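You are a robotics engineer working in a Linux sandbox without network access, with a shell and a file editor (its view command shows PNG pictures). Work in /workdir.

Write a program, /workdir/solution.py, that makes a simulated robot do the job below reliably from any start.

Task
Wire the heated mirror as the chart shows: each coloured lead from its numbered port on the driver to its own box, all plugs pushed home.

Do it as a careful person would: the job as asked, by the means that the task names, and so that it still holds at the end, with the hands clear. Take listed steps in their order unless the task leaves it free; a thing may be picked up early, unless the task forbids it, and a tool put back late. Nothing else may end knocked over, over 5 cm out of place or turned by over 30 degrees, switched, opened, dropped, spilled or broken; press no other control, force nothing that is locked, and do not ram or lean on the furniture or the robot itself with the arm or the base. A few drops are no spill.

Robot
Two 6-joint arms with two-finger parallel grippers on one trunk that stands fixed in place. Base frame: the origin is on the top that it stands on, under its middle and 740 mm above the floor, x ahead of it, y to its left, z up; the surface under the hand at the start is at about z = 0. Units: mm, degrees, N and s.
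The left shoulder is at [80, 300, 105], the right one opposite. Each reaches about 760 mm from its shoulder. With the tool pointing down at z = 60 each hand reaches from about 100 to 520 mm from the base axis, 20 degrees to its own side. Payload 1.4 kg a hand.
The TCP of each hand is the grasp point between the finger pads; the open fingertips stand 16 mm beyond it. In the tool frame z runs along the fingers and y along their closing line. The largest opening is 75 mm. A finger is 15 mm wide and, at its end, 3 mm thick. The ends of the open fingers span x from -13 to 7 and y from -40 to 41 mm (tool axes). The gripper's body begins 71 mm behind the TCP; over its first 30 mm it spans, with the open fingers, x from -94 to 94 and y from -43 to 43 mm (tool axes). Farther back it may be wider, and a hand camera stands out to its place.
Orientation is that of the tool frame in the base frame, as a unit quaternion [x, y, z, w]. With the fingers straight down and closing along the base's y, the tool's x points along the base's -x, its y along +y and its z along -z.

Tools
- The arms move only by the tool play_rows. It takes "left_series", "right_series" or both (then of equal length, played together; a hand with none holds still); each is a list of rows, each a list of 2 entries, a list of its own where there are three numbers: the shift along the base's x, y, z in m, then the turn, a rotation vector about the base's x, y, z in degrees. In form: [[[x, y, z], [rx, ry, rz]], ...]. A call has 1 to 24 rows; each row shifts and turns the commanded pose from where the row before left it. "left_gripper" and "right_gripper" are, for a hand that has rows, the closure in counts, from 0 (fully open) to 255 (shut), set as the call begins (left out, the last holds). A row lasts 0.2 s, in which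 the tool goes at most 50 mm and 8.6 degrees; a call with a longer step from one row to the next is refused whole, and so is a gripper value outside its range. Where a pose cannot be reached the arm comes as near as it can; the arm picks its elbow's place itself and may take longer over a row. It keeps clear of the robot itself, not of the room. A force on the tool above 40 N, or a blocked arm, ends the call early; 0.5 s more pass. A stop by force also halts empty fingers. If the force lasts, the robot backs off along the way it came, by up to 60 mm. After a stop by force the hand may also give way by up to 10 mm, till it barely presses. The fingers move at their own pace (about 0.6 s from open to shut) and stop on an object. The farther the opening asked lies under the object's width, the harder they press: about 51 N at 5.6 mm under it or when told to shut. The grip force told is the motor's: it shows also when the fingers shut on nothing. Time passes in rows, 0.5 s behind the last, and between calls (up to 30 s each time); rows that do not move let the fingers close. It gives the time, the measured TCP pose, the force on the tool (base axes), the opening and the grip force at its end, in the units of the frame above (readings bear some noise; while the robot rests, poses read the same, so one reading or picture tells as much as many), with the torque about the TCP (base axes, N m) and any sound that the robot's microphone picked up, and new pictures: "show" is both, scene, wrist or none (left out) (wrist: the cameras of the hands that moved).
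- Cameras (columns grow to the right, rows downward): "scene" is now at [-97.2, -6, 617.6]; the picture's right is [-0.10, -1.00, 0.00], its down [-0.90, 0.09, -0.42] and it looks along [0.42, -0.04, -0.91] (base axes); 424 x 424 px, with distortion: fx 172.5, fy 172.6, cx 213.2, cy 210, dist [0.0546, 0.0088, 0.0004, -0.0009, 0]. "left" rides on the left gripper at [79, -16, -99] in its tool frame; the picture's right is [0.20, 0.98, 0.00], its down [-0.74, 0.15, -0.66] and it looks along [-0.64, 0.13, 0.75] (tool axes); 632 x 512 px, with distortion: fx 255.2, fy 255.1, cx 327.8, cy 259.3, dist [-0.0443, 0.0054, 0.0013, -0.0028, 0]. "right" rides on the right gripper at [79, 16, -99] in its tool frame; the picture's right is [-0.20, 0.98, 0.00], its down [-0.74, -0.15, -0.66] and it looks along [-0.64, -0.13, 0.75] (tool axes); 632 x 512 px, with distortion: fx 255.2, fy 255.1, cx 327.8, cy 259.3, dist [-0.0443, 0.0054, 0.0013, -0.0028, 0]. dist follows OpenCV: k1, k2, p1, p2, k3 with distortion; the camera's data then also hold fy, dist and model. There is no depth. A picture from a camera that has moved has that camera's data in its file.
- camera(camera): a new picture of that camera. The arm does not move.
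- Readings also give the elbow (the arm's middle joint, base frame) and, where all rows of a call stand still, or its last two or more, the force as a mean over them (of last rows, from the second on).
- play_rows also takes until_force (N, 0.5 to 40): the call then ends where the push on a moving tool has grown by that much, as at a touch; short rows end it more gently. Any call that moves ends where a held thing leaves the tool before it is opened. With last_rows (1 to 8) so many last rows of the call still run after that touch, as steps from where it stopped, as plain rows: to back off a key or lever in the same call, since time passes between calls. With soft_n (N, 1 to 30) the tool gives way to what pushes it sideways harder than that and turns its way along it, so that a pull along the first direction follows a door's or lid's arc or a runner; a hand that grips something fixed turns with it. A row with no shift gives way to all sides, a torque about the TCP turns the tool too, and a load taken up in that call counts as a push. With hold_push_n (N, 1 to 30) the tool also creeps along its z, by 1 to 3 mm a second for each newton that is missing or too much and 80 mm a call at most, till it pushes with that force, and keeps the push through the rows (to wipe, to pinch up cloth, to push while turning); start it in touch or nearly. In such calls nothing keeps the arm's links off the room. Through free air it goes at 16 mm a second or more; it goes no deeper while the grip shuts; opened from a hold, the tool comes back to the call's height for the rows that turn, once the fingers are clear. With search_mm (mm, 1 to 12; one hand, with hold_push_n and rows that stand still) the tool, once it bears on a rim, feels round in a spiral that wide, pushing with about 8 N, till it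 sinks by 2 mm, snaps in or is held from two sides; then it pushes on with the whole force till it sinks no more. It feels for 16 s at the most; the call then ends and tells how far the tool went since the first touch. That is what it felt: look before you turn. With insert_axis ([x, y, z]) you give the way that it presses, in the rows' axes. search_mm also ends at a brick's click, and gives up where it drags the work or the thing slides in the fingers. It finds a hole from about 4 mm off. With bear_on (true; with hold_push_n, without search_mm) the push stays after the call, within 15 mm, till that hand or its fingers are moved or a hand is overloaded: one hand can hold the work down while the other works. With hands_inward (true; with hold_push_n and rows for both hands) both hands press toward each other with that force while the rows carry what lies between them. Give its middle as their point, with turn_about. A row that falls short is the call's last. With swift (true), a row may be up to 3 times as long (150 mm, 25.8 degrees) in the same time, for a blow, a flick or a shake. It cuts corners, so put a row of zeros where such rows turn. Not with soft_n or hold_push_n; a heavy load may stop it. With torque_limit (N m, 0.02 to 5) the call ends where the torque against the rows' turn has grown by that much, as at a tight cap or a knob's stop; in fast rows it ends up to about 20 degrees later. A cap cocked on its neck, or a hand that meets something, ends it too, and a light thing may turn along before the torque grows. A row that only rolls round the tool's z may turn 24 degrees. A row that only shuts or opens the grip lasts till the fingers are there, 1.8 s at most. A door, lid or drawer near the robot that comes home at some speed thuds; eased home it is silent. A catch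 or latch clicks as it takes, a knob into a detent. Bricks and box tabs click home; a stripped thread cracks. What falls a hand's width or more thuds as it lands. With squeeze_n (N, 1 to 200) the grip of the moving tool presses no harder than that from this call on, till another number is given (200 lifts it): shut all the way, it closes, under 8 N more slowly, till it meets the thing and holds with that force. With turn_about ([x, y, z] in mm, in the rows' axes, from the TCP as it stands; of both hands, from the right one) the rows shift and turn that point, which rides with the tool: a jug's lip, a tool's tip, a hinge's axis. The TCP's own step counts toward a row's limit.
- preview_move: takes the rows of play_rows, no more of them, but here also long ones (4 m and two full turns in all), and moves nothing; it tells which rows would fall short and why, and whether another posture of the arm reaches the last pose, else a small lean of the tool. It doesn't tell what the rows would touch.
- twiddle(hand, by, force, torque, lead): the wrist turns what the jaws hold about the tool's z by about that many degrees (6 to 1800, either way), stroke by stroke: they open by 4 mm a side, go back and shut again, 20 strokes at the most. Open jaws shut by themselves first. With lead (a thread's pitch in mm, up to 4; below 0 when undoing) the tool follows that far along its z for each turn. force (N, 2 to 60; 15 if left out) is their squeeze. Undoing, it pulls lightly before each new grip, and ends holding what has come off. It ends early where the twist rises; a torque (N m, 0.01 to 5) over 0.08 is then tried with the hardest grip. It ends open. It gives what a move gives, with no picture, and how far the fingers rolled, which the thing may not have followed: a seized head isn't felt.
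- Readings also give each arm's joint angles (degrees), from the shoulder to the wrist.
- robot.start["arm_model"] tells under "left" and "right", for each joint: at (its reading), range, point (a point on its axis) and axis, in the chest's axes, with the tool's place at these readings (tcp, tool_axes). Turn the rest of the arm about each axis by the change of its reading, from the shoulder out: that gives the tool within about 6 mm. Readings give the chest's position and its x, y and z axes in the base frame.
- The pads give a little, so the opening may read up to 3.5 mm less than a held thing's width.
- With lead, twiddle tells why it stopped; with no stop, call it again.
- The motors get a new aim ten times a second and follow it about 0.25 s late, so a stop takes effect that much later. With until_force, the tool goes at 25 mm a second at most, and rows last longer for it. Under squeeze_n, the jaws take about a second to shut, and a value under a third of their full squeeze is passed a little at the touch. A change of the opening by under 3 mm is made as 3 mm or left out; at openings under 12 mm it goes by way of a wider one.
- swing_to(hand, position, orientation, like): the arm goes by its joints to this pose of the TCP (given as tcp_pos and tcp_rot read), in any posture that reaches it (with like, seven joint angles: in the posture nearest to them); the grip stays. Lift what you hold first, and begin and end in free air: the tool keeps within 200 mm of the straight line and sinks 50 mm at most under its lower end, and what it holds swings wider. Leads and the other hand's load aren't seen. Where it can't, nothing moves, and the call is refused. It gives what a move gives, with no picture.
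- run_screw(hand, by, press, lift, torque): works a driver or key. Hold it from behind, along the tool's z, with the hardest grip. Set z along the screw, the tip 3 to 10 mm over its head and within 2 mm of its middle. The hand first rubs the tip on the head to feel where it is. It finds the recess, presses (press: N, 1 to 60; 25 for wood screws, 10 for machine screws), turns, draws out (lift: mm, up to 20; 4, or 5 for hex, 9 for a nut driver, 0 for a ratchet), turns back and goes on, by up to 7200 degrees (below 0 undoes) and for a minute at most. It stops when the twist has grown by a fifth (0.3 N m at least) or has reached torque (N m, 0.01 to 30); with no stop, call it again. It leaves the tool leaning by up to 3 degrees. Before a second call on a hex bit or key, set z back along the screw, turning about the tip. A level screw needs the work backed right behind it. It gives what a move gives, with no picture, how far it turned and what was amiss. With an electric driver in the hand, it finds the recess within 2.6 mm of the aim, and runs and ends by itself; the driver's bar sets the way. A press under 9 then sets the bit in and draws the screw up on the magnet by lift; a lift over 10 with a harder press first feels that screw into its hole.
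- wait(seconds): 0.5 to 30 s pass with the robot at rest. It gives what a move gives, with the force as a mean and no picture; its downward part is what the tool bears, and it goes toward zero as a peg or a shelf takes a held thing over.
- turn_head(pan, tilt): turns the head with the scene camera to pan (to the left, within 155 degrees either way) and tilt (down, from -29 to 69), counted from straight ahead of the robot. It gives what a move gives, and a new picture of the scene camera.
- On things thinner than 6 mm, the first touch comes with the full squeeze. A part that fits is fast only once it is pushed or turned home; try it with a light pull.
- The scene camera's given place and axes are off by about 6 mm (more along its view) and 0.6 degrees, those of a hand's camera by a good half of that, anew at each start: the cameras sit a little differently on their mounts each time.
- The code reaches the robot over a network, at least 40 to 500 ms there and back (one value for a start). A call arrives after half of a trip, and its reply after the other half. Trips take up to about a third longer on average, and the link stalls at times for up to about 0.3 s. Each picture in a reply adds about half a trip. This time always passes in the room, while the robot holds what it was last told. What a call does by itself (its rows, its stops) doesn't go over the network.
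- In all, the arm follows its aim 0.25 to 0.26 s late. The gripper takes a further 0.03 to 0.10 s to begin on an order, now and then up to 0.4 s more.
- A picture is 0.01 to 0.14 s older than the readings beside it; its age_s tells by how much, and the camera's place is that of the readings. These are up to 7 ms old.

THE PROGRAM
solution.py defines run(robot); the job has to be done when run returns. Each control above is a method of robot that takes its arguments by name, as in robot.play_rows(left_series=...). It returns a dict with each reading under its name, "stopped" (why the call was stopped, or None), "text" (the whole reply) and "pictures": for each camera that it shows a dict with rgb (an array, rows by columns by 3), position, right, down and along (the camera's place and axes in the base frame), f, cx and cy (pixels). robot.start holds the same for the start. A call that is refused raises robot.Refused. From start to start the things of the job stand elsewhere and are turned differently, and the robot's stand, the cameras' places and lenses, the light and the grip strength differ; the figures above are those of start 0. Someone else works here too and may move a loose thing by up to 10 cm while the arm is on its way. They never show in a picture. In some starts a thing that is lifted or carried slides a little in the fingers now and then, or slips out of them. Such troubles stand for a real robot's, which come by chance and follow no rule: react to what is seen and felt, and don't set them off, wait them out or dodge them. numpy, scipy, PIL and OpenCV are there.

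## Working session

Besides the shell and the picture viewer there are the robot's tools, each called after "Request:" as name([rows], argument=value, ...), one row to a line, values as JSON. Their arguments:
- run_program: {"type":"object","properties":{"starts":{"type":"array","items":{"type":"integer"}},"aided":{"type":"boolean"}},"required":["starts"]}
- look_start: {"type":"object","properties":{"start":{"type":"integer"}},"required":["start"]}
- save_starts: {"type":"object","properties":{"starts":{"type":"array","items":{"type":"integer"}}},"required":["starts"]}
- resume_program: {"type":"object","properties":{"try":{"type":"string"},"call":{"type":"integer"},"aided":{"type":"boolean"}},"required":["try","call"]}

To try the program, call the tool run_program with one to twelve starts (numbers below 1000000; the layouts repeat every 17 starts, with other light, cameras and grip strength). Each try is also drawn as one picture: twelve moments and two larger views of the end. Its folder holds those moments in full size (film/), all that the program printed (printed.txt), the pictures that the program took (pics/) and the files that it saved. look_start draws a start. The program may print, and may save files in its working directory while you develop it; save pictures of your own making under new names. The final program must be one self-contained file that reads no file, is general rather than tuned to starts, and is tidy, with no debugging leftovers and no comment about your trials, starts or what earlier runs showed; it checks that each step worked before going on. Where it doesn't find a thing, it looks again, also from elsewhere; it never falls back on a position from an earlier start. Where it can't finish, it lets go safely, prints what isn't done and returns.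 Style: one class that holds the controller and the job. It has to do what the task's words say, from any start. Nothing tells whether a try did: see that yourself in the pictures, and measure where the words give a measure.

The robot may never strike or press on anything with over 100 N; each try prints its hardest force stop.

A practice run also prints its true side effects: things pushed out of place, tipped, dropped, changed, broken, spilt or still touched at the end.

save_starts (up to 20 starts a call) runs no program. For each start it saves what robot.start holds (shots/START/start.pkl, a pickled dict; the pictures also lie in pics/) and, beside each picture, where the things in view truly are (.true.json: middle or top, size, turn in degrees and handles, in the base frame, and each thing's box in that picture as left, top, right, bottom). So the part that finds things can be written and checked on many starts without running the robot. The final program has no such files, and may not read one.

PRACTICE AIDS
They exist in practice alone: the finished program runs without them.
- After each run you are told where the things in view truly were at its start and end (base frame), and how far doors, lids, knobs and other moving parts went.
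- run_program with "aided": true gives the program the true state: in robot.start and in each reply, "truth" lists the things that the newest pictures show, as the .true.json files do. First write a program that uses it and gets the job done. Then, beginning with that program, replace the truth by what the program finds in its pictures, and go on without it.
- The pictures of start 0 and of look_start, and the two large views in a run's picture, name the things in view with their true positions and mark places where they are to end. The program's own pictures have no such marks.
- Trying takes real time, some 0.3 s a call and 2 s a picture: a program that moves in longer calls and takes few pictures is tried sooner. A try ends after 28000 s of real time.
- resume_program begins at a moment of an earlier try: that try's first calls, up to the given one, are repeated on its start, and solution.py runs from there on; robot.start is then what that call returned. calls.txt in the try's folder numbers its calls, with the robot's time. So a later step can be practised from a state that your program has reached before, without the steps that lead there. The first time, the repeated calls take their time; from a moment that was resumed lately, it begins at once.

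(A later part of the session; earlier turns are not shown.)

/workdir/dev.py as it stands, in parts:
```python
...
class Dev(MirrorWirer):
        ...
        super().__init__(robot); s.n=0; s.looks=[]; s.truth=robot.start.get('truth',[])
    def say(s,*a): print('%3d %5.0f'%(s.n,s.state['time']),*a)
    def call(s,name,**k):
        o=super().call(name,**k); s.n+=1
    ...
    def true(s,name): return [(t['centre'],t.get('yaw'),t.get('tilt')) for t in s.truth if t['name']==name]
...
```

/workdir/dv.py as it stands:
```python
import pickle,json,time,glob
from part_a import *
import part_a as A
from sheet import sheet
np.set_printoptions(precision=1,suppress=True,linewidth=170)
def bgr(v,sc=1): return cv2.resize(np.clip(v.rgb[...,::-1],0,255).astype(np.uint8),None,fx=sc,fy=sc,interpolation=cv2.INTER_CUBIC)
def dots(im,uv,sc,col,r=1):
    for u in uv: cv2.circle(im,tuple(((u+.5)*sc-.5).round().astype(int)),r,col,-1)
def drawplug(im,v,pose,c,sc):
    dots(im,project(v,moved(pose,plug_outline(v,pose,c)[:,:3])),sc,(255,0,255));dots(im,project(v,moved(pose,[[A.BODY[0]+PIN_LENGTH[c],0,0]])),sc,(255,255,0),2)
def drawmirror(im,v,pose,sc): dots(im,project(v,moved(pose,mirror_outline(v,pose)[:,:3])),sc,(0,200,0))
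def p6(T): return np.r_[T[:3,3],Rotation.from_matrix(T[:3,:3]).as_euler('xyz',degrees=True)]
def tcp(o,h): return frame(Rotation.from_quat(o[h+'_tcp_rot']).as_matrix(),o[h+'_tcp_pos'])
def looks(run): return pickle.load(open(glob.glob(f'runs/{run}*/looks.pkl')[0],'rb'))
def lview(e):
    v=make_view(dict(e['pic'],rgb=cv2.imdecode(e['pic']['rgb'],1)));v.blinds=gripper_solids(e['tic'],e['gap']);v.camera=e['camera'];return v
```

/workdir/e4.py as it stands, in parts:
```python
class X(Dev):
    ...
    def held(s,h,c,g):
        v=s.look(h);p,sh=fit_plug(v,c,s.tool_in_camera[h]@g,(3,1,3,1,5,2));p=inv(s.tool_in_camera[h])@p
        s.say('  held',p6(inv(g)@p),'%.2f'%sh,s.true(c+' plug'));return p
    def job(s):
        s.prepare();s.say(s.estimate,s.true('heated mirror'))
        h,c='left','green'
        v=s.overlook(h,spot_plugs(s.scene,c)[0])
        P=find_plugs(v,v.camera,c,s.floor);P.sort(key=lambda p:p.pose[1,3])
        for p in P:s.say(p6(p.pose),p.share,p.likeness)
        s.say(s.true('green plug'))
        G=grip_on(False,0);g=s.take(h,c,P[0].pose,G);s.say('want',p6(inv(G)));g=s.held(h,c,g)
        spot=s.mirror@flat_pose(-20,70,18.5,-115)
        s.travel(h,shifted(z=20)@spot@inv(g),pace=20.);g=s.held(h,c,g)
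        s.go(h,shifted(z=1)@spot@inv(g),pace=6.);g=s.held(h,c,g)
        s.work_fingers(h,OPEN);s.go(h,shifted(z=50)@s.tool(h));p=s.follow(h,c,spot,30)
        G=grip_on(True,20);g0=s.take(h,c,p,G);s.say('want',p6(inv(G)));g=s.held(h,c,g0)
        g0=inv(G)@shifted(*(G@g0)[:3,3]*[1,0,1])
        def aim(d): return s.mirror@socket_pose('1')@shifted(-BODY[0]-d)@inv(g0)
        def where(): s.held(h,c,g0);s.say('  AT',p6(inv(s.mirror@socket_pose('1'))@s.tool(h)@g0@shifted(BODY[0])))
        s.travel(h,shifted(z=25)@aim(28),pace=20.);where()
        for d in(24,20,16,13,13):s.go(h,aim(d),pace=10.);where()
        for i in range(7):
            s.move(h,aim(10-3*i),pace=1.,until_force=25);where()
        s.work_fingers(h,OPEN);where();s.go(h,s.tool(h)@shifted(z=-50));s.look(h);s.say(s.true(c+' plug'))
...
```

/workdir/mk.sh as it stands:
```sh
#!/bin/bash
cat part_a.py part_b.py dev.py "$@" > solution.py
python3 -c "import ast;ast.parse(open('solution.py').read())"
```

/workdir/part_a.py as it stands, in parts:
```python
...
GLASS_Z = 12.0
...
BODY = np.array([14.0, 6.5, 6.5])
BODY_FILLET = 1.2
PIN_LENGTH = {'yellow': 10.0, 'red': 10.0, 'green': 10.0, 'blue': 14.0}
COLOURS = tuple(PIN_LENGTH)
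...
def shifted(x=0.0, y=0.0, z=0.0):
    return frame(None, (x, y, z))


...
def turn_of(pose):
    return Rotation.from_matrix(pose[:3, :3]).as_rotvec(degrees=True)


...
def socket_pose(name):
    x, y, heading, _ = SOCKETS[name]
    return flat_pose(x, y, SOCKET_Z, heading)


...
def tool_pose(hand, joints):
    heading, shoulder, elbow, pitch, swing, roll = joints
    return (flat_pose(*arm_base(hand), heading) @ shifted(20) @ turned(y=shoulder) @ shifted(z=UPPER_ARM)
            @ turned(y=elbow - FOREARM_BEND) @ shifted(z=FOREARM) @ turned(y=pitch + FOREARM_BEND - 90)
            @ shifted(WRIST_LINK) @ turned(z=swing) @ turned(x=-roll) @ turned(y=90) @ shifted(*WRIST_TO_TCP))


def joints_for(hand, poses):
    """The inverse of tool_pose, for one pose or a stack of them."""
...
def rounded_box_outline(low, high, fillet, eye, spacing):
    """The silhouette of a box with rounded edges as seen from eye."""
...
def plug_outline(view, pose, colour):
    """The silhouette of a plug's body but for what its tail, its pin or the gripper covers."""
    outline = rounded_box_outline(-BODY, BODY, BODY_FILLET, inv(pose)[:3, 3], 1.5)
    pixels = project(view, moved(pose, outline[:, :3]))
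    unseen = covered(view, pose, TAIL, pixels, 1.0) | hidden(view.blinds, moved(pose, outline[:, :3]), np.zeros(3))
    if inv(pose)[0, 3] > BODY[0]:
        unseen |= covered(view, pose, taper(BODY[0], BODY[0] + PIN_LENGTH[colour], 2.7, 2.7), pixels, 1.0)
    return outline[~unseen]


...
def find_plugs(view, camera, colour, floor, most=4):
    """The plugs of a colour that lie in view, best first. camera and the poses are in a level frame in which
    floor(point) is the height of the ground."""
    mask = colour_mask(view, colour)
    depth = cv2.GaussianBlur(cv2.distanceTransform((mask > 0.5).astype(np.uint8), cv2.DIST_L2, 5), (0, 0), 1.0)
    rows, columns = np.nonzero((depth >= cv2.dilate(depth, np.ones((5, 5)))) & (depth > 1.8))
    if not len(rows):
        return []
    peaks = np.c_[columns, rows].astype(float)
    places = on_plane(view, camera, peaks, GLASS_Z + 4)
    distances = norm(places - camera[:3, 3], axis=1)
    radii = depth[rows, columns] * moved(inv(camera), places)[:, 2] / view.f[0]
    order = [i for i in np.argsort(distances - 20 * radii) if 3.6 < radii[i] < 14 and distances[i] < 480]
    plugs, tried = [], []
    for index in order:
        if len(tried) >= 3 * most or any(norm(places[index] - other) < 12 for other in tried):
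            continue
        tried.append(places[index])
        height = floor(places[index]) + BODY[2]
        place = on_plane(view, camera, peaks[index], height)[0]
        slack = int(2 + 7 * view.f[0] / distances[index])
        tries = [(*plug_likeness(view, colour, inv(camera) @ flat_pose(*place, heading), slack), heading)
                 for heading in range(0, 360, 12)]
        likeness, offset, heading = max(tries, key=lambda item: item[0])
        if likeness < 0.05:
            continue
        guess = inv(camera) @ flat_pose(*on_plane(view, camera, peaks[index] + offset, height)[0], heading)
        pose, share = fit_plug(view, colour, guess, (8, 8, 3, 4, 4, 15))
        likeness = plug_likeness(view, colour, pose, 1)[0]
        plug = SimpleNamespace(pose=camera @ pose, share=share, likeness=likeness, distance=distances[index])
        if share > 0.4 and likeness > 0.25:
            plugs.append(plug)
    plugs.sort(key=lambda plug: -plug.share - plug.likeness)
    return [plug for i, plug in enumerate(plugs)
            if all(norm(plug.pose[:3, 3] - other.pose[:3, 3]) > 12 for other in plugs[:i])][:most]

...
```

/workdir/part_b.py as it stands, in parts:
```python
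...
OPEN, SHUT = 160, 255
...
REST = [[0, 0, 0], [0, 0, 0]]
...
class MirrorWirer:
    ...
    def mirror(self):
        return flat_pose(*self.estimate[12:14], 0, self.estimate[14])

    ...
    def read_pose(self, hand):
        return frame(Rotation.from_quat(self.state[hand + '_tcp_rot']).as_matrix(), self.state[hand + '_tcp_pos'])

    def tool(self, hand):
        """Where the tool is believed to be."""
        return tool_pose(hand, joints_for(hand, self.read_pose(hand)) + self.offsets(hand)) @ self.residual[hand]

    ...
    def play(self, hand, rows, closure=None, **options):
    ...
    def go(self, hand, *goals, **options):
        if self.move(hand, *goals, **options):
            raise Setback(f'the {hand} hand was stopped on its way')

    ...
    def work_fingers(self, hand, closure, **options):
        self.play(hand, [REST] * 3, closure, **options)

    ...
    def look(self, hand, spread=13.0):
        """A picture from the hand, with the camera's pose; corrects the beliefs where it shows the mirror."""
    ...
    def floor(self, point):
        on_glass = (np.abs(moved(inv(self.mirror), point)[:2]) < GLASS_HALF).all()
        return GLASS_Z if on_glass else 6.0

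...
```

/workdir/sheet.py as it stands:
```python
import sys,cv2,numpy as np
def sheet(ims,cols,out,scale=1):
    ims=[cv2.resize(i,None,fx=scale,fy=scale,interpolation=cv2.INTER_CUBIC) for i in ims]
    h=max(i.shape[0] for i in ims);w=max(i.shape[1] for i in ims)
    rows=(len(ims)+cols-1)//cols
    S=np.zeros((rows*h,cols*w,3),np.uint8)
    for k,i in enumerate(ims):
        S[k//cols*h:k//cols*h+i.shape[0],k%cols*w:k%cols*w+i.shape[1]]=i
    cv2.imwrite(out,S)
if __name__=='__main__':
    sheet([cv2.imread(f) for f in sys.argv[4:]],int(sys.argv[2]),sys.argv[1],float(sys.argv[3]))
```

View /workdir/v/a.png

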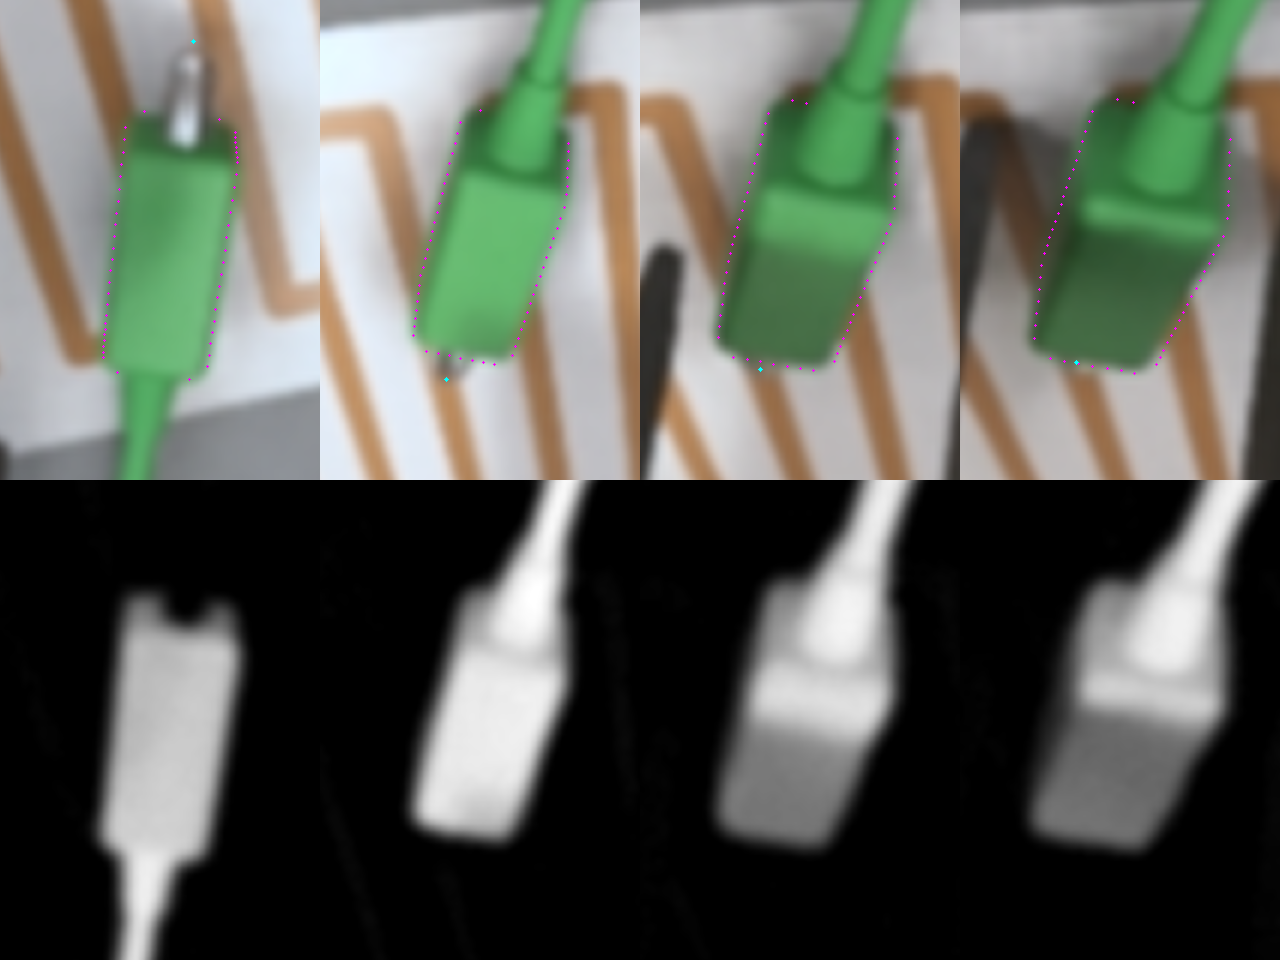

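```bash
cd /workdir && python3 - <<'EOF'
s=open('part_a.py').read()
s=s.replace("BODY_FILLET = 1.2\n","")
s=s.replace("    outline = rounded_box_outline(-BODY, BODY, BODY_FILLET, inv(pose)[:3, 3], 1.5)","    outline = rounded_box_outline(0.45 - BODY, BODY - 0.45, 1.2, inv(pose)[:3, 3], 1.5)")
s=s.replace("        height = floor(places[index]) + BODY[2]\n","        ground, ground_doubt = floor(places[index])\n        height = ground + BODY[2]\n")
s=s.replace("(8, 8, 3, 4, 4, 15))","(8, 8, ground_doubt, ground_doubt, 1.5 * ground_doubt, 15))")
s=s.replace("floor(point) is the height of the ground.","floor(point) gives the height of the ground and how far that may be off.")
open('part_a.py','w').write(s)
s=open('part_b.py').read()
s=s.replace("return GLASS_Z if on_glass else 6.0","return (GLASS_Z, 0.15) if on_glass else (7.0, 2.0)")
open('part_b.py','w').write(s)
s=open('e4.py').read()
a=s.index("        for d in(24,20");b=s.index("def run")
s=s[:a]+'''        for d in(20,14,13):s.go(h,aim(d),pace=10.);where()
        axis=(s.read_pose(h)@inv(s.tool(h))@s.mirror@socket_pose('1'))[:3,0].tolist()
        s.say('axis',axis)
        for f in(6,12,20,28):
            a=s.read_pose(h);s.play(h,[REST]*10,hold_push_n=f,insert_axis=axis)
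            s.say('PUSH',f,[l for l in s.state['text'].split('\\n') if not l.startswith(('right','chest','head','left_elb','left_tcp','left_finger','left_grip','left joints'))]);where()
        s.work_fingers(h,OPEN);where();s.go(h,s.tool(h)@shifted(z=-50));s.look(h);s.say(s.true(c+' plug'),s.true('heated mirror'))
'''+s[b:]
s=s.replace("s.true(c+' plug'));return p","[t for t in s.true(c+' plug') if t[0][2]>15.5]);return p")
open('e4.py','w').write(s)
EOF
./mk.sh e4.py
```

```text
(no output)
```

Request:
run_program(starts=[0,13], aided=true)

```text
start 0: the program crashed; ended at 100 s after 58 calls; force stops 1, the hardest at 40 N; side effects: none; picture: runs/008_start0/film.png
truly, at the start (base frame, mm): yellow lead middle [384.0, -384.0, 11.0]; yellow plug middle [262.0, -372.0, 15.0], turned -86.0 degrees; yellow plug middle [265.0, -414.0, 15.0], turned -86.0 degrees; blue lead middle [352.0, 390.0, 11.0]; blue plug middle [230.0, 365.0, 15.0], turned -88.0 degrees; red lead middle [390.0, -468.0, 11.0]; red plug middle [268.0, -456.0, 15.0], turned -86.0 degrees; red plug middle [271.0, -498.0, 15.0], turned -86.0 degrees; green lead middle [355.0, 306.0, 11.0]; green plug middle [234.0, 323.0, 15.0], turned -88.0 degrees; green plug middle [235.0, 281.0, 15.0], turned -88.0 degrees; lead board middle [324.0, 347.0, 4.0], turned -88.0 degrees; cable board middle [357.0, -429.0, 4.0], turned -86.0 degrees; wiring chart middle [612.0, 290.0, 133.0], turned -92.0 degrees; heated mirror middle [288.0, -26.0, 27.0], turned -101.0 degrees; folded green t-shirt middle [615.0, -499.0, 10.0], turned -1.0 degrees
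truly, at the end (base frame, mm): yellow lead middle [384.0, -384.0, 11.0]; yellow plug middle [262.0, -372.0, 15.0], turned -86.0 degrees; yellow plug middle [265.0, -414.0, 15.0], turned -86.0 degrees; blue lead middle [352.0, 390.0, 11.0]; blue plug middle [229.0, 407.0, 15.0], turned -88.0 degrees; blue plug middle [230.0, 365.0, 15.0], turned -88.0 degrees; red lead middle [390.0, -468.0, 11.0]; red plug middle [268.0, -456.0, 15.0], turned -86.0 degrees; red plug middle [271.0, -498.0, 15.0], turned -86.0 degrees; green lead middle [343.0, 181.0, 15.0]; green plug middle [383.0, 22.0, 29.0], turned 65.0 degrees; heated mirror middle [310.0, -29.0, 27.0], turned -105.0 degrees; small red t-shirt middle [612.0, -90.0, 22.0], its own corners (two of the hem, then the upper outer ends) [[561.0, -113.0, 3.0], [616.0, -84.0, 2.0], [644.0, -152.0, 1.0], [568.0, 25.0, 2.0]], the middle of its top edge [657.0, -55.0, 2.0], 22% lying open; cable board middle [357.0, -429.0, 4.0], turned -86.0 degrees; lead board middle [324.0, 347.0, 4.0], turned -88.0 degrees; wiring chart middle [612.0, 290.0, 133.0], turned -92.0 degrees
eld [-0.6  0.1  0.2  0.3 -4.4  0.1] 0.82 [([356.0, 25.0, 35.0], 78.0, 87)]
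 49    86   AT [-6.6  0.1  0.7  0.5  2.5 -0.7]
 50    89 PUSH 12 ['time: 89.0', 'left_force: [-11.7, 5.1, 3.4]', 'left_mean force: [-13.58, 7.08, 2.02]', 'left_moment: [-0.09, -0.33, 0.0]', 'left_joint angles: [42.5, 28.6, 0.0, 85.1, 56.5, 96.0, 27.3]']
 51    89   look l 181/208  corr [ 0.8 -0.3 -0.5 -0.1  0.1  0.1] F [-11.7, 5.1, 3.4] gap 12.0
 51    89   held [-1.2 -0.1  0.2 -0.1 -3.4  0.8] 0.95 [([358.0, 25.0, 37.0], 77.0, 82)]
 51    89   AT [-4.9  0.2  1.4  1.2  7.7 -1.7]
 52    92 PUSH 20 ['time: 92.3', 'left_force: [-15.9, 5.2, 6.4]', 'left_mean force: [-19.3, 8.1, 4.35]', 'left_moment: [-0.09, -0.31, 0.02]', 'left_joint angles: [40.9, 37.0, 0.0, 71.4, 69.3, 92.4, 25.1]']
 53    92   look l 195/221  corr [ 1.3  0.1 -0.3  0.1  0.1  0.1] F [-15.9, 5.2, 6.4] gap 12.0
 53    92   held [-1.  -0.   0.2 -0.  -3.  -0.2] 0.96 [([358.0, 25.0, 40.0], 76.0, 74)]
 53    92   AT [-5.1  0.2  2.6  2.  16.1 -2.6]
 54    96 PUSH 28 ['time: 95.7', 'left_force: [-23.6, 7.8, 6.3]', 'left_mean force: [-26.75, 10.68, 4.89]', 'left_moment: [-0.13, -0.07, 0.01]', 'left_joint angles: [39.1, 52.6, 0.0, 45.5, 89.7, 88.6, 22.3]']
 55    96   look l 216/250  corr [-2.5  0.7 -0.2 -0.1  0.5 -0.3] F [-23.6, 7.8, 6.3] gap 12.0
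 55    96   held [-0.6  0.1  0.3 -0.  -1.6 -0. ] 0.67 [([363.0, 24.0, 43.0], 74.0, 64)]
 55    96   AT [-5.3  0.3  3.3  3.3 27.4 -2.6]
 57    98   look l 185/213  corr [ 0.1  0.8  0.9  0.1 -0.1 -0. ] F [-12.0, 0.1, 9.3] gap 27.9
 57    98   held [-1.3  0.3 -0.5 -0.  -0.1 -0.3] 0.02 [([378.0, 23.0, 29.0], 66.0, 102)]
 57    98   AT [ 5.  -4.2  5.5  1.2 21.2 -0.4]
 58   100 STOP stopped in row 2 (left hand): the force on the tool passed its limit at 40 N (the readings are from after the 
Traceback (most recent call last):
  File "solution.py", line 822, in run
    try:s.job()
        ~~~~~^^
  File "solution.py", line 819, in job
    s.work_fingers(h,OPEN);where();s.go(h,s.tool(h)@shifted(z=-50));s.look(h);s.say(s.true(c+' plug'),s.true('heated mirror'))
                                   ~~~~^^^^^^^^^^^^^^^^^^^^^^^^^^^^
  File "solution.py", line 660, in go
    raise Setback(f'the {hand} hand was stopped on its way')
<run_path>.Setback: the left hand was stopped on its way

start 13: the program ran to its end; ended at 100 s after 59 calls; force stops 0; side effects: none; picture: runs/008_start13/film.png
truly, at the start (base frame, mm): yellow lead middle [328.0, -247.0, 11.0]; yellow plug middle [213.0, -203.0, 15.0], turned -101.0 degrees; yellow plug middle [205.0, -244.0, 15.0], turned -101.0 degrees; blue lead middle [342.0, 496.0, 11.0]; blue plug middle [226.0, 539.0, 15.0], turned -101.0 degrees; blue plug middle [218.0, 498.0, 15.0], turned -101.0 degrees; red lead middle [312.0, -329.0, 11.0]; red plug middle [197.0, -285.0, 15.0], turned -101.0 degrees; red plug middle [189.0, -327.0, 15.0], turned -101.0 degrees; green lead middle [327.0, 413.0, 11.0]; cable board middle [290.0, -282.0, 4.0], turned -101.0 degrees; folded blue t-shirt middle [568.0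, -347.0, 31.0], turned 1.0 degrees; wiring chart middle [577.0, 413.0, 133.0], turned -89.0 degrees; folded green t-shirt middle [565.0, -349.0, 10.0], turned -1.0 degrees; lead board middle [305.0, 460.0, 4.0], turned -101.0 degrees; heated mirror middle [279.0, 69.0, 27.0], turned -93.0 degrees
truly, at the end (base frame, mm): yellow lead middle [328.0, -247.0, 11.0]; yellow plug middle [213.0, -203.0, 15.0], turned -101.0 degrees; yellow plug middle [205.0, -244.0, 15.0], turned -101.0 degrees; blue lead middle [342.0, 496.0, 11.0]; blue plug middle [226.0, 539.0, 15.0], turned -101.0 degrees; blue plug middle [218.0, 498.0, 15.0], turned -101.0 degrees; red lead middle [312.0, -329.0, 11.0]; red plug middle [197.0, -285.0, 15.0], turned -101.0 degrees; red plug middle [189.0, -327.0, 15.0], turned -101.0 degrees; green lead middle [297.0, 284.0, 14.0]; green plug middle [208.0, 454.0, 15.0], turned -146.0 degrees; green plug middle [357.0, 133.0, 29.0], turned 79.0 degrees; small red t-shirt middle [562.0, 60.0, 22.0], its own corners (two of the hem, then the upper outer ends) [[511.0, 37.0, 3.0], [566.0, 66.0, 2.0], [594.0, -2.0, 1.0], [518.0, 175.0, 2.0]], the middle of its top edge [607.0, 95.0, 2.0], 22% lying open; heated mirror middle [294.0, 73.0, 27.0], turned -95.0 degrees; wiring chart middle [577.0, 413.0, 133.0], turned -89.0 degrees; cable board middle [290.0, -282.0, 4.0], turned -101.0 degrees
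  82   look l 185/221  corr [-0.6  0.9  0.6 -0.1  0.  -0.1] F [4.9, -2.1, 1.4] gap 12.0
 47    82   held [-1.4 -0.1  1.4 -0.1 -0.6 -0.3] 0.87 [([335.0, 129.0, 35.0], 88.0, 90)]
 47    82   AT [-10.1  -0.5   1.3  -0.   -0.3   0.1]
 47    82 axis [0.9991961580111217, -0.003302012001664169, -0.03995165243832912]
 48    86 PUSH 6 ['time: 85.7', 'left_force: [-6.7, 0.7, 2.5]', 'left_mean force: [-8.85, 2.44, -0.03]', 'left_moment: [0.02, -0.25, 0.0]', 'left_joint angles: [31.1, 6.2, 0.0, 115.8, 42.9, 94.9, 30.5]']
 49    86   look l 180/217  corr [ 0.9 -0.9 -0.5  0.1 -0.   0.2] F [-6.7, 0.7, 2.5] gap 12.0
 49    86   held [-0.9  0.1  1.3 -0.2 -2.3  0. ] 0.82 [([338.0, 130.0, 35.0], 87.0, 87)]
 49    86   AT [-7.6  0.1  0.7  0.4  2.3 -0.7]
 50    89 PUSH 12 ['time: 89.0', 'left_force: [-9.7, 0.3, 6.1]', 'left_mean force: [-13.53, 2.24, 3.82]', 'left_moment: [0.04, -0.36, 0.02]', 'left_joint angles: [29.3, 10.1, 0.0, 110.5, 48.3, 91.8, 28.4]']
 51    89   look l 190/221  corr [ 0.6  0.2 -0.1  0.   0.2 -0. ] F [-9.7, 0.3, 6.1] gap 12.0
 51    89   held [-1.3 -0.1  1.1 -0.1 -1.5 -0.7] 0.78 [([339.0, 131.0, 37.0], 86.0, 82)]
 51    89   AT [-6.5  0.3  1.5  0.1  7.4 -1.8]
 52    92 PUSH 20 ['time: 92.3', 'left_force: [-17.7, 0.6, 10.5]', 'left_mean force: [-19.06, 1.79, 7.68]', 'left_moment: [0.02, -0.44, 0.02]', 'left_joint angles: [27.2, 16.4, 0.0, 102.0, 56.7, 87.9, 25.9]']
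 53    92   look l 201/236  corr [ 0.8  0.2 -0.9 -0.1  0.2  0.1] F [-17.7, 0.6, 10.5] gap 12.0
 53    92   held [-0.9  0.1  0.8 -0.2 -0.3  0.3] 0.93 [([340.0, 131.0, 40.0], 85.0, 75)]
 53    92   AT [-6.3  0.3  2.7 -0.3 15.1 -2.8]
 54    96 PUSH 28 ['time: 95.5', 'left_force: [-22.2, -1.0, 14.0]', 'left_mean force: [-24.44, 1.18, 9.53]', 'left_moment: [0.0, -0.3, -0.01]', 'left_joint angles: [25.0, 26.7, 0.0, 88.7, 69.9, 83.7, 23.0]']
 55    96   look l 225/263  corr [ 1.6  0.5  0.8 -0.1  0.6  0.1] F [-22.2, -1.0, 14.0] gap 12.0
 55    96   held [-1.  -0.1  1.  -0.3  0.3 -0.4] 0.76 [([341.0, 131.0, 44.0], 84.0, 64)]
 55    96   AT [-6.2  0.4  3.9 -0.5 26.5 -3.6]
 57    98   look l 195/225  corr [-3.4  0.2  0.2  0.2 -0.3 -0.3] F [-15.9, -2.8, 12.2] gap 27.7
 57    98   held [ 0.5  0.5  1.   0.   1.5 -0.2] 0.07 [([354.0, 133.0, 29.0], 80.0, 102)]
 57    98   AT [ 2.1 -4.3  4.7 -1.2 21.2 -0.5]
 59    99   look l 39/58 NOREG corr [ 0.  0. -0.  0.  0.  0.] F [-4.7, 2.8, -0.8] gap 28.1
 59    99 [([208.0, 454.0, 15.0], -146.0, 90), ([357.0, 133.0, 29.0], 79.0, 102)] [([294.0, 73.0, 27.0], -95.0, 0)]
```

```bash
cd /workdir && for s in 0 13; do grep -E "plug|want|AT|axis" runs/008_start$s/printed.txt | cut -c1-150 | head -19; done
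python3 - <<'EOF'
from dv import *
for r in('008_start0','008_start13'):
    for e in looks(r):
        if e['n']>=43:print(e['n'],e['state']['left_joint angles'],e['state']['left_force'],e['state']['left_moment'],[(t['centre'],t['yaw']) for t in e['truth'] if t['name']=='heated mirror'])
L=looks('008_start0')
sheet([bgr(lview(e),2)[250:750,400:900] for e in L if e['n'] in (47,49,51,53,55,57)],3,'v/a.png',.8)
EOF
```

```text
 16    39   plug [244.8 281.9  12.7   1.   -1.6 179.5] in tool [  3.2  -6.4  63.4 179.6   1.4   0.2]
 18    41   plug [244.5 281.2  12.   -1.4  -0.1 179. ] in tool [  2.    1.4  33.  178.2   0.2   0.5]
 20    43   plug [ 243.6  281.8   11.8   -1.1   -1.5 -179.2] in tool [  4.8   0.9  12.2 179.    1.3  -1.8]
 21    45 want [  3.5  -0.   11.7 180.    0.   -0. ]
 29    56   plug [ 281.6   52.1   18.5    0.1    0.  -126. ] in tool [   3.6   -0.7   61.8 -179.7    1.2   -3.8]
 32    64   plug [ 281.7   51.6   18.5    0.     0.  -125.1] in tool [  15.6    3.6   73.5 -178.8  -20.1  179.1]
 34    66   plug [ 281.7   51.8   18.5   -0.     0.  -124.6] in tool [  0.2  -1.4  33.5 179.9 -20.2 179.2]
 36    68   plug [ 281.3   51.8   18.5   -0.    -0.  -125.1] in tool [  -8.1    0.2   13.8  179.9  -20.  -179. ]
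 37    70 want [ -6.7   0.   13.5 180.  -20.  180. ]
 41    77   AT [-29.7   1.1  22.4  -0.3   0.6  -0.1]
 43    79   AT [-20.7  -0.8  -0.9  -0.5   0.2  -0.2]
 45    81   AT [-13.8  -0.8  -2.5   0.2  -0.2  -0.1]
 47    82   AT [-12.2   0.5   0.    0.2   0.    0. ]
 47    82 axis [0.9743218958398443, -0.22419369069924588, -0.020833442771252802]
 49    86   AT [-6.6  0.1  0.7  0.5  2.5 -0.7]
 51    89   AT [-4.9  0.2  1.4  1.2  7.7 -1.7]
 53    92   AT [-5.1  0.2  2.6  2.  16.1 -2.6]
 55    96   AT [-5.3  0.3  3.3  3.3 27.4 -2.6]
 57    98   AT [ 5.  -4.2  5.5  1.2 21.2 -0.4]
 16    40   plug [196.8 425.2  14.8   1.3  -0.2 171.7] in tool [   7.4   -1.2   74.6 -178.6    1.5    0.6]
 18    42   plug [195.7 424.9  15.1   0.6  -1.8 171.9] in tool [   2.5    1.3   31.2 -179.6    2.1   -0. ]
 20    44   plug [193.9 424.7  17.1   2.1  -0.  172.8] in tool [   6.5   -0.5    9.6 -177.6   -0.2   -1.3]
 21    46 want [  3.5  -0.   11.7 180.    0.   -0. ]
 29    57   plug [ 265.6  158.1   18.5    0.1    0.  -114. ] in tool [   6.1   -0.7   55.2 -178.6    0.5   -3.4]
 32    65   plug [ 265.6  158.3   18.5   -0.     0.  -114. ] in tool [  15.4   -3.4   72.9  179.6  -19.6 -179.8]
 34    67   plug [ 265.6  158.4   18.5    0.     0.  -113.6] in tool [   1.3   -0.4   32.7 -179.7  -20.   179.3]
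 36    68   plug [ 265.6  158.7   18.5    0.     0.  -112.9] in tool [  -7.1   -0.    13.7 -179.2  -20.   178.9]
 37    71 want [ -6.7   0.   13.5 180.  -20.  180. ]
 41    78   AT [-30.    0.5  23.1  -0.4   0.4  -0.3]
 43    80   AT [-20.8  -0.6   1.4  -0.2  -0.1   0. ]
 45    81   AT [-17.2   1.4  -4.1   0.2   0.4   0.1]
 47    82   AT [-10.1  -0.5   1.3  -0.   -0.3   0.1]
 47    82 axis [0.9991961580111217, -0.003302012001664169, -0.03995165243832912]
 49    86   AT [-7.6  0.1  0.7  0.4  2.3 -0.7]
 51    89   AT [-6.5  0.3  1.5  0.1  7.4 -1.8]
 53    92   AT [-6.3  0.3  2.7 -0.3 15.1 -2.8]
 55    96   AT [-6.2  0.4  3.9 -0.5 26.5 -3.6]
 57    98   AT [ 2.1 -4.3  4.7 -1.2 21.2 -0.5]
43 [45.4, 19.5, 0.0, 99.9, 44.4, 99.5, 31.0] [-0.7, -0.8, 1.2] [0.04, 0.03, 0.06] [([288.0, -26.0, 27.0], -101.0)]
45 [45.3, 20.9, 0.0, 98.4, 44.6, 100.3, 30.9] [-3.7, 5.0, -1.5] [-0.11, -0.01, -0.05] [([288.0, -26.0, 27.0], -101.0)]
47 [44.8, 21.0, 0.0, 97.6, 45.4, 99.9, 30.5] [-2.0, 1.3, -0.7] [-0.02, -0.07, 0.06] [([288.0, -26.0, 27.0], -101.0)]
49 [43.8, 23.9, 0.0, 92.9, 49.1, 98.5, 29.1] [-4.5, 2.5, 1.2] [-0.03, -0.17, 0.04] [([288.0, -26.0, 27.0], -101.0)]
51 [42.5, 28.6, 0.0, 85.1, 56.5, 96.0, 27.3] [-11.7, 5.1, 3.4] [-0.09, -0.33, 0.0] [([288.0, -26.0, 27.0], -101.0)]
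53 [40.9, 37.0, 0.0, 71.4, 69.3, 92.4, 25.1] [-15.9, 5.2, 6.4] [-0.09, -0.31, 0.02] [([288.0, -26.0, 27.0], -101.0)]
55 [39.1, 52.6, 0.0, 45.5, 89.7, 88.6, 22.3] [-23.6, 7.8, 6.3] [-0.13, -0.07, 0.01] [([291.0, -27.0, 27.0], -102.0)]
57 [38.7, 52.5, 0.0, 44.1, 85.0, 89.6, 22.2] [-12.0, 0.1, 9.3] [0.09, -0.1, -0.08] [([306.0, -28.0, 27.0], -104.0)]
43 [33.1, 1.8, 0.0, 120.8, 40.5, 96.3, 33.0] [0.1, -0.4, 1.4] [0.0, 0.07, 0.01] [([279.0, 69.0, 27.0], -93.0)]
45 [32.5, 3.2, 0.0, 120.6, 39.8, 96.3, 32.4] [-3.1, 1.4, -1.3] [0.0, 0.01, 0.04] [([279.0, 69.0, 27.0], -93.0)]
47 [32.4, 3.6, 0.0, 118.9, 40.2, 96.4, 32.1] [4.9, -2.1, 1.4] [-0.05, 0.16, -0.05] [([279.0, 69.0, 27.0], -93.0)]
49 [31.1, 6.2, 0.0, 115.8, 42.9, 94.9, 30.5] [-6.7, 0.7, 2.5] [0.02, -0.25, 0.0] [([279.0, 69.0, 27.0], -93.0)]
51 [29.3, 10.1, 0.0, 110.5, 48.3, 91.8, 28.4] [-9.7, 0.3, 6.1] [0.04, -0.36, 0.02] [([279.0, 69.0, 27.0], -93.0)]
53 [27.2, 16.4, 0.0, 102.0, 56.7, 87.9, 25.9] [-17.7, 0.6, 10.5] [0.02, -0.44, 0.02] [([279.0, 69.0, 27.0], -93.0)]
55 [25.0, 26.7, 0.0, 88.7, 69.9, 83.7, 23.0] [-22.2, -1.0, 14.0] [0.0, -0.3, -0.01] [([279.0, 69.0, 27.0], -93.0)]
57 [24.7, 26.7, 0.0, 87.7, 66.0, 84.9, 23.8] [-15.9, -2.8, 12.2] [0.26, -0.31, 0.09] [([292.0, 72.0, 27.0], -95.0)]
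59 [22.1, 28.2, 0.0, 76.0, 59.6, 91.6, 23.0] [-4.7, 2.8, -0.8] [-0.09, 0.19, 0.0] [([294.0, 73.0, 27.0], -95.0)]
```

View /workdir/v/a.png

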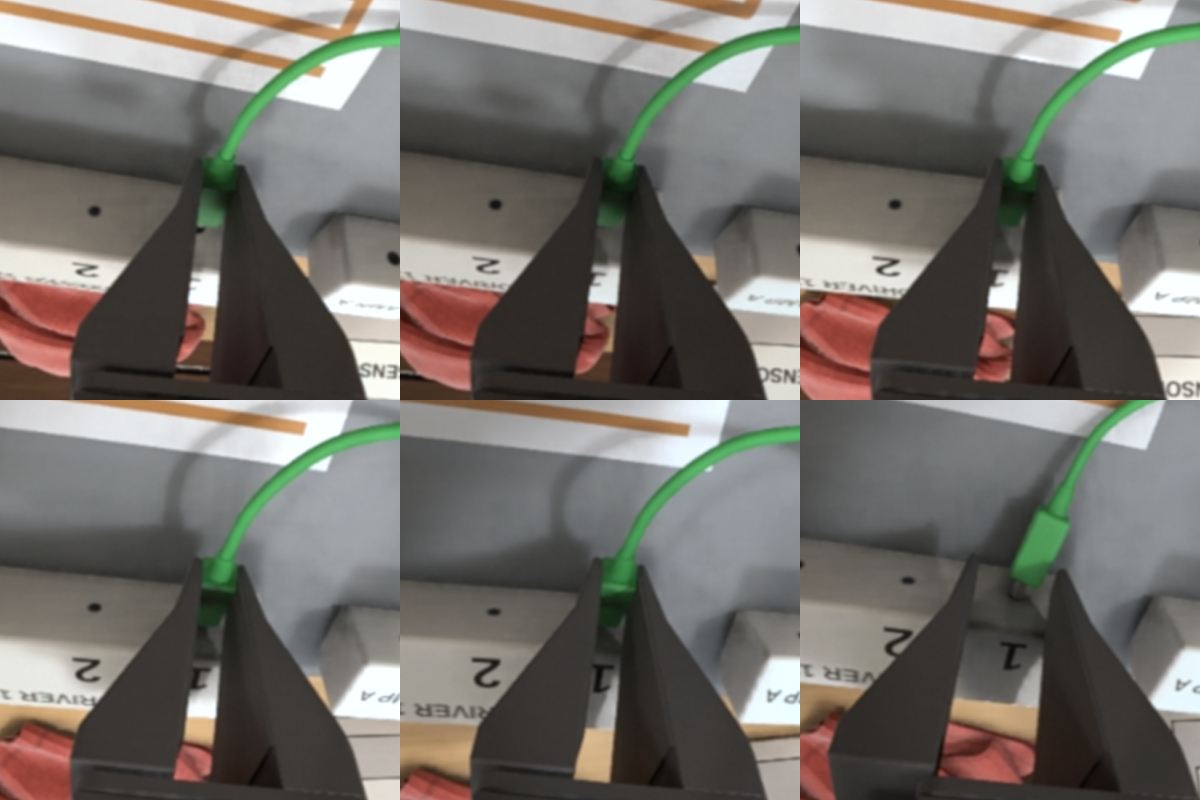

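```bash
cd /workdir
python3 - <<'EOF'
s=open('e4.py').read()
a=s.index("        for d in(20,14");b=s.index("def run")
s=s[:a]+'''        for d in(20,14,12,9,7):s.go(h,aim(d),pace=3.);where()
        K=np.array([80,80,80,14,14,14.]);q0=joints_for(h,s.read_pose(h));T0=tool_pose(h,q0)
        tip=(g0@shifted(20))[:,3];axis=(T0@g0)[:3,0]
        J=np.array([((tool_pose(h,q0+.1*e)-T0)@tip)[:3]/.1 for e in np.eye(6)])*57.3/1000
        cmd=q0.copy()
        def to(q):
            nonlocal cmd
            n=int(np.abs(q-cmd).max()/1.5)+2;P=[tool_pose(h,cmd+(q-cmd)*t) for t in np.linspace(0,1,n+1)];cmd=q
            return s.play(h,[[((b[:3,3]-a[:3,3])/1000).tolist(),turn_of(b@inv(a)).tolist()] for a,b in zip(P,P[1:])]+[REST]*3)
        s.say('J.axis',(J@axis).round(3).tolist())
        for f in(3,6,9,12,15,18,21,24,12,0):
            st=to(q0+np.degrees(J@axis*f/K));q=joints_for(h,s.read_pose(h))
            s.say('PUSH',f,'cmd',cmd-q0,'q',q-q0,s.state[h+'_mean force'],s.state[h+'_moment'],s.state.get('sound'),[l for l in s.state['text'].split('\\n') if 'soun' in l or 'hear' in l or 'click' in l]);where()
            s.looks[-1].update(cmd=cmd,q0=q0,q=q)
            if st:break
        s.work_fingers(h,OPEN);where();s.go(h,s.tool(h)@shifted(z=-50));s.look(h);s.say(s.true(c+' plug'),s.true('heated mirror'))
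'''+s[b:]
open('e4.py','w').write(s)
s=open('dev.py').read()
s=s.replace("def say(s,*a): print('%3d %5.0f'%(s.n,s.state['time']),*a)","def say(s,*a):\n        with open('trace.txt','a') as f: print('%3d %5.0f'%(s.n,s.state['time']),*a,file=f)")
open('dev.py','w').write(s)
EOF
./mk.sh e4.py
```

```text
(no output)
```

Request:
run_program(starts=[0,13], aided=true)

```text
start 0: the program ran to its end; ended at 120 s after 75 calls; force stops 0; side effects: none; picture: runs/009_start0/film.png
truly, at the start (base frame, mm): yellow lead middle [384.0, -384.0, 11.0]; yellow plug middle [262.0, -372.0, 15.0], turned -86.0 degrees; yellow plug middle [265.0, -414.0, 15.0], turned -86.0 degrees; blue lead middle [352.0, 390.0, 11.0]; blue plug middle [230.0, 365.0, 15.0], turned -88.0 degrees; red lead middle [390.0, -468.0, 11.0]; red plug middle [268.0, -456.0, 15.0], turned -86.0 degrees; red plug middle [271.0, -498.0, 15.0], turned -86.0 degrees; green lead middle [355.0, 306.0, 11.0]; green plug middle [234.0, 323.0, 15.0], turned -88.0 degrees; green plug middle [235.0, 281.0, 15.0], turned -88.0 degrees; lead board middle [324.0, 347.0, 4.0], turned -88.0 degrees; cable board middle [357.0, -429.0, 4.0], turned -86.0 degrees; wiring chart middle [612.0, 290.0, 133.0], turned -92.0 degrees; heated mirror middle [288.0, -26.0, 27.0], turned -101.0 degrees; folded green t-shirt middle [615.0, -499.0, 10.0], turned -1.0 degrees
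truly, at the end (base frame, mm): yellow lead middle [384.0, -384.0, 11.0]; yellow plug middle [262.0, -372.0, 15.0], turned -86.0 degrees; yellow plug middle [265.0, -414.0, 15.0], turned -86.0 degrees; blue lead middle [352.0, 390.0, 11.0]; red lead middle [390.0, -468.0, 11.0]; red plug middle [268.0, -456.0, 15.0], turned -86.0 degrees; red plug middle [271.0, -498.0, 15.0], turned -86.0 degrees; green lead middle [334.0, 169.0, 16.0]; green plug middle [230.0, 321.0, 15.0], turned -123.0 degrees; green plug middle [383.0, 16.0, 33.0], turned 78.0 degrees; heated mirror middle [307.0, -29.0, 27.0], turned -104.0 degrees; cable board middle [357.0, -429.0, 4.0], turned -86.0 degrees; small red t-shirt middle [612.0, -90.0, 22.0], its own corners (two of the hem, then the upper outer ends) [[561.0, -113.0, 3.0], [616.0, -84.0, 2.0], [644.0, -152.0, 1.0], [568.0, 25.0, 2.0]], the middle of its top edge [657.0, -55.0, 2.0], 22% lying open; lead board middle [324.0, 347.0, 4.0], turned -88.0 degrees; wiring chart middle [612.0, 290.0, 133.0], turned -92.0 degrees

start 13: the program ran to its end; ended at 120 s after 75 calls; force stops 0; side effects: none; picture: runs/009_start13/film.png
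truly, at the start (base frame, mm): yellow lead middle [328.0, -247.0, 11.0]; yellow plug middle [213.0, -203.0, 15.0], turned -101.0 degrees; yellow plug middle [205.0, -244.0, 15.0], turned -101.0 degrees; blue lead middle [342.0, 496.0, 11.0]; blue plug middle [226.0, 539.0, 15.0], turned -101.0 degrees; blue plug middle [218.0, 498.0, 15.0], turned -101.0 degrees; red lead middle [312.0, -329.0, 11.0]; red plug middle [197.0, -285.0, 15.0], turned -101.0 degrees; red plug middle [189.0, -327.0, 15.0], turned -101.0 degrees; green lead middle [327.0, 413.0, 11.0]; cable board middle [290.0, -282.0, 4.0], turned -101.0 degrees; folded blue t-shirt middle [568.0, -347.0, 31.0], turned 1.0 degrees; wiring chart middle [577.0, 413.0, 133.0], turned -89.0 degrees; folded green t-shirt middle [565.0, -349.0, 10.0], turned -1.0 degrees; lead board middle [305.0, 460.0, 4.0], turned -101.0 degrees; heated mirror middle [279.0, 69.0, 27.0], turned -93.0 degrees
truly, at the end (base frame, mm): yellow lead middle [328.0, -247.0, 11.0]; yellow plug middle [213.0, -203.0, 15.0], turned -101.0 degrees; yellow plug middle [205.0, -244.0, 15.0], turned -101.0 degrees; blue lead middle [342.0, 496.0, 11.0]; red lead middle [312.0, -329.0, 11.0]; red plug middle [197.0, -285.0, 15.0], turned -101.0 degrees; red plug middle [189.0, -327.0, 15.0], turned -101.0 degrees; green lead middle [298.0, 276.0, 16.0]; green plug middle [372.0, 126.0, 33.0], turned 87.0 degrees; heated mirror middle [305.0, 71.0, 27.0], turned -96.0 degrees; small red t-shirt middle [562.0, 60.0, 22.0], its own corners (two of the hem, then the upper outer ends) [[511.0, 37.0, 3.0], [566.0, 66.0, 2.0], [594.0, -2.0, 1.0], [518.0, 175.0, 2.0]], the middle of its top edge [607.0, 95.0, 2.0], 22% lying open; lead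 board middle [305.0, 460.0, 4.0], turned -101.0 degrees; cable board middle [290.0, -282.0, 4.0], turned -101.0 degrees; wiring chart middle [577.0, 413.0, 133.0], turned -89.0 degrees
```

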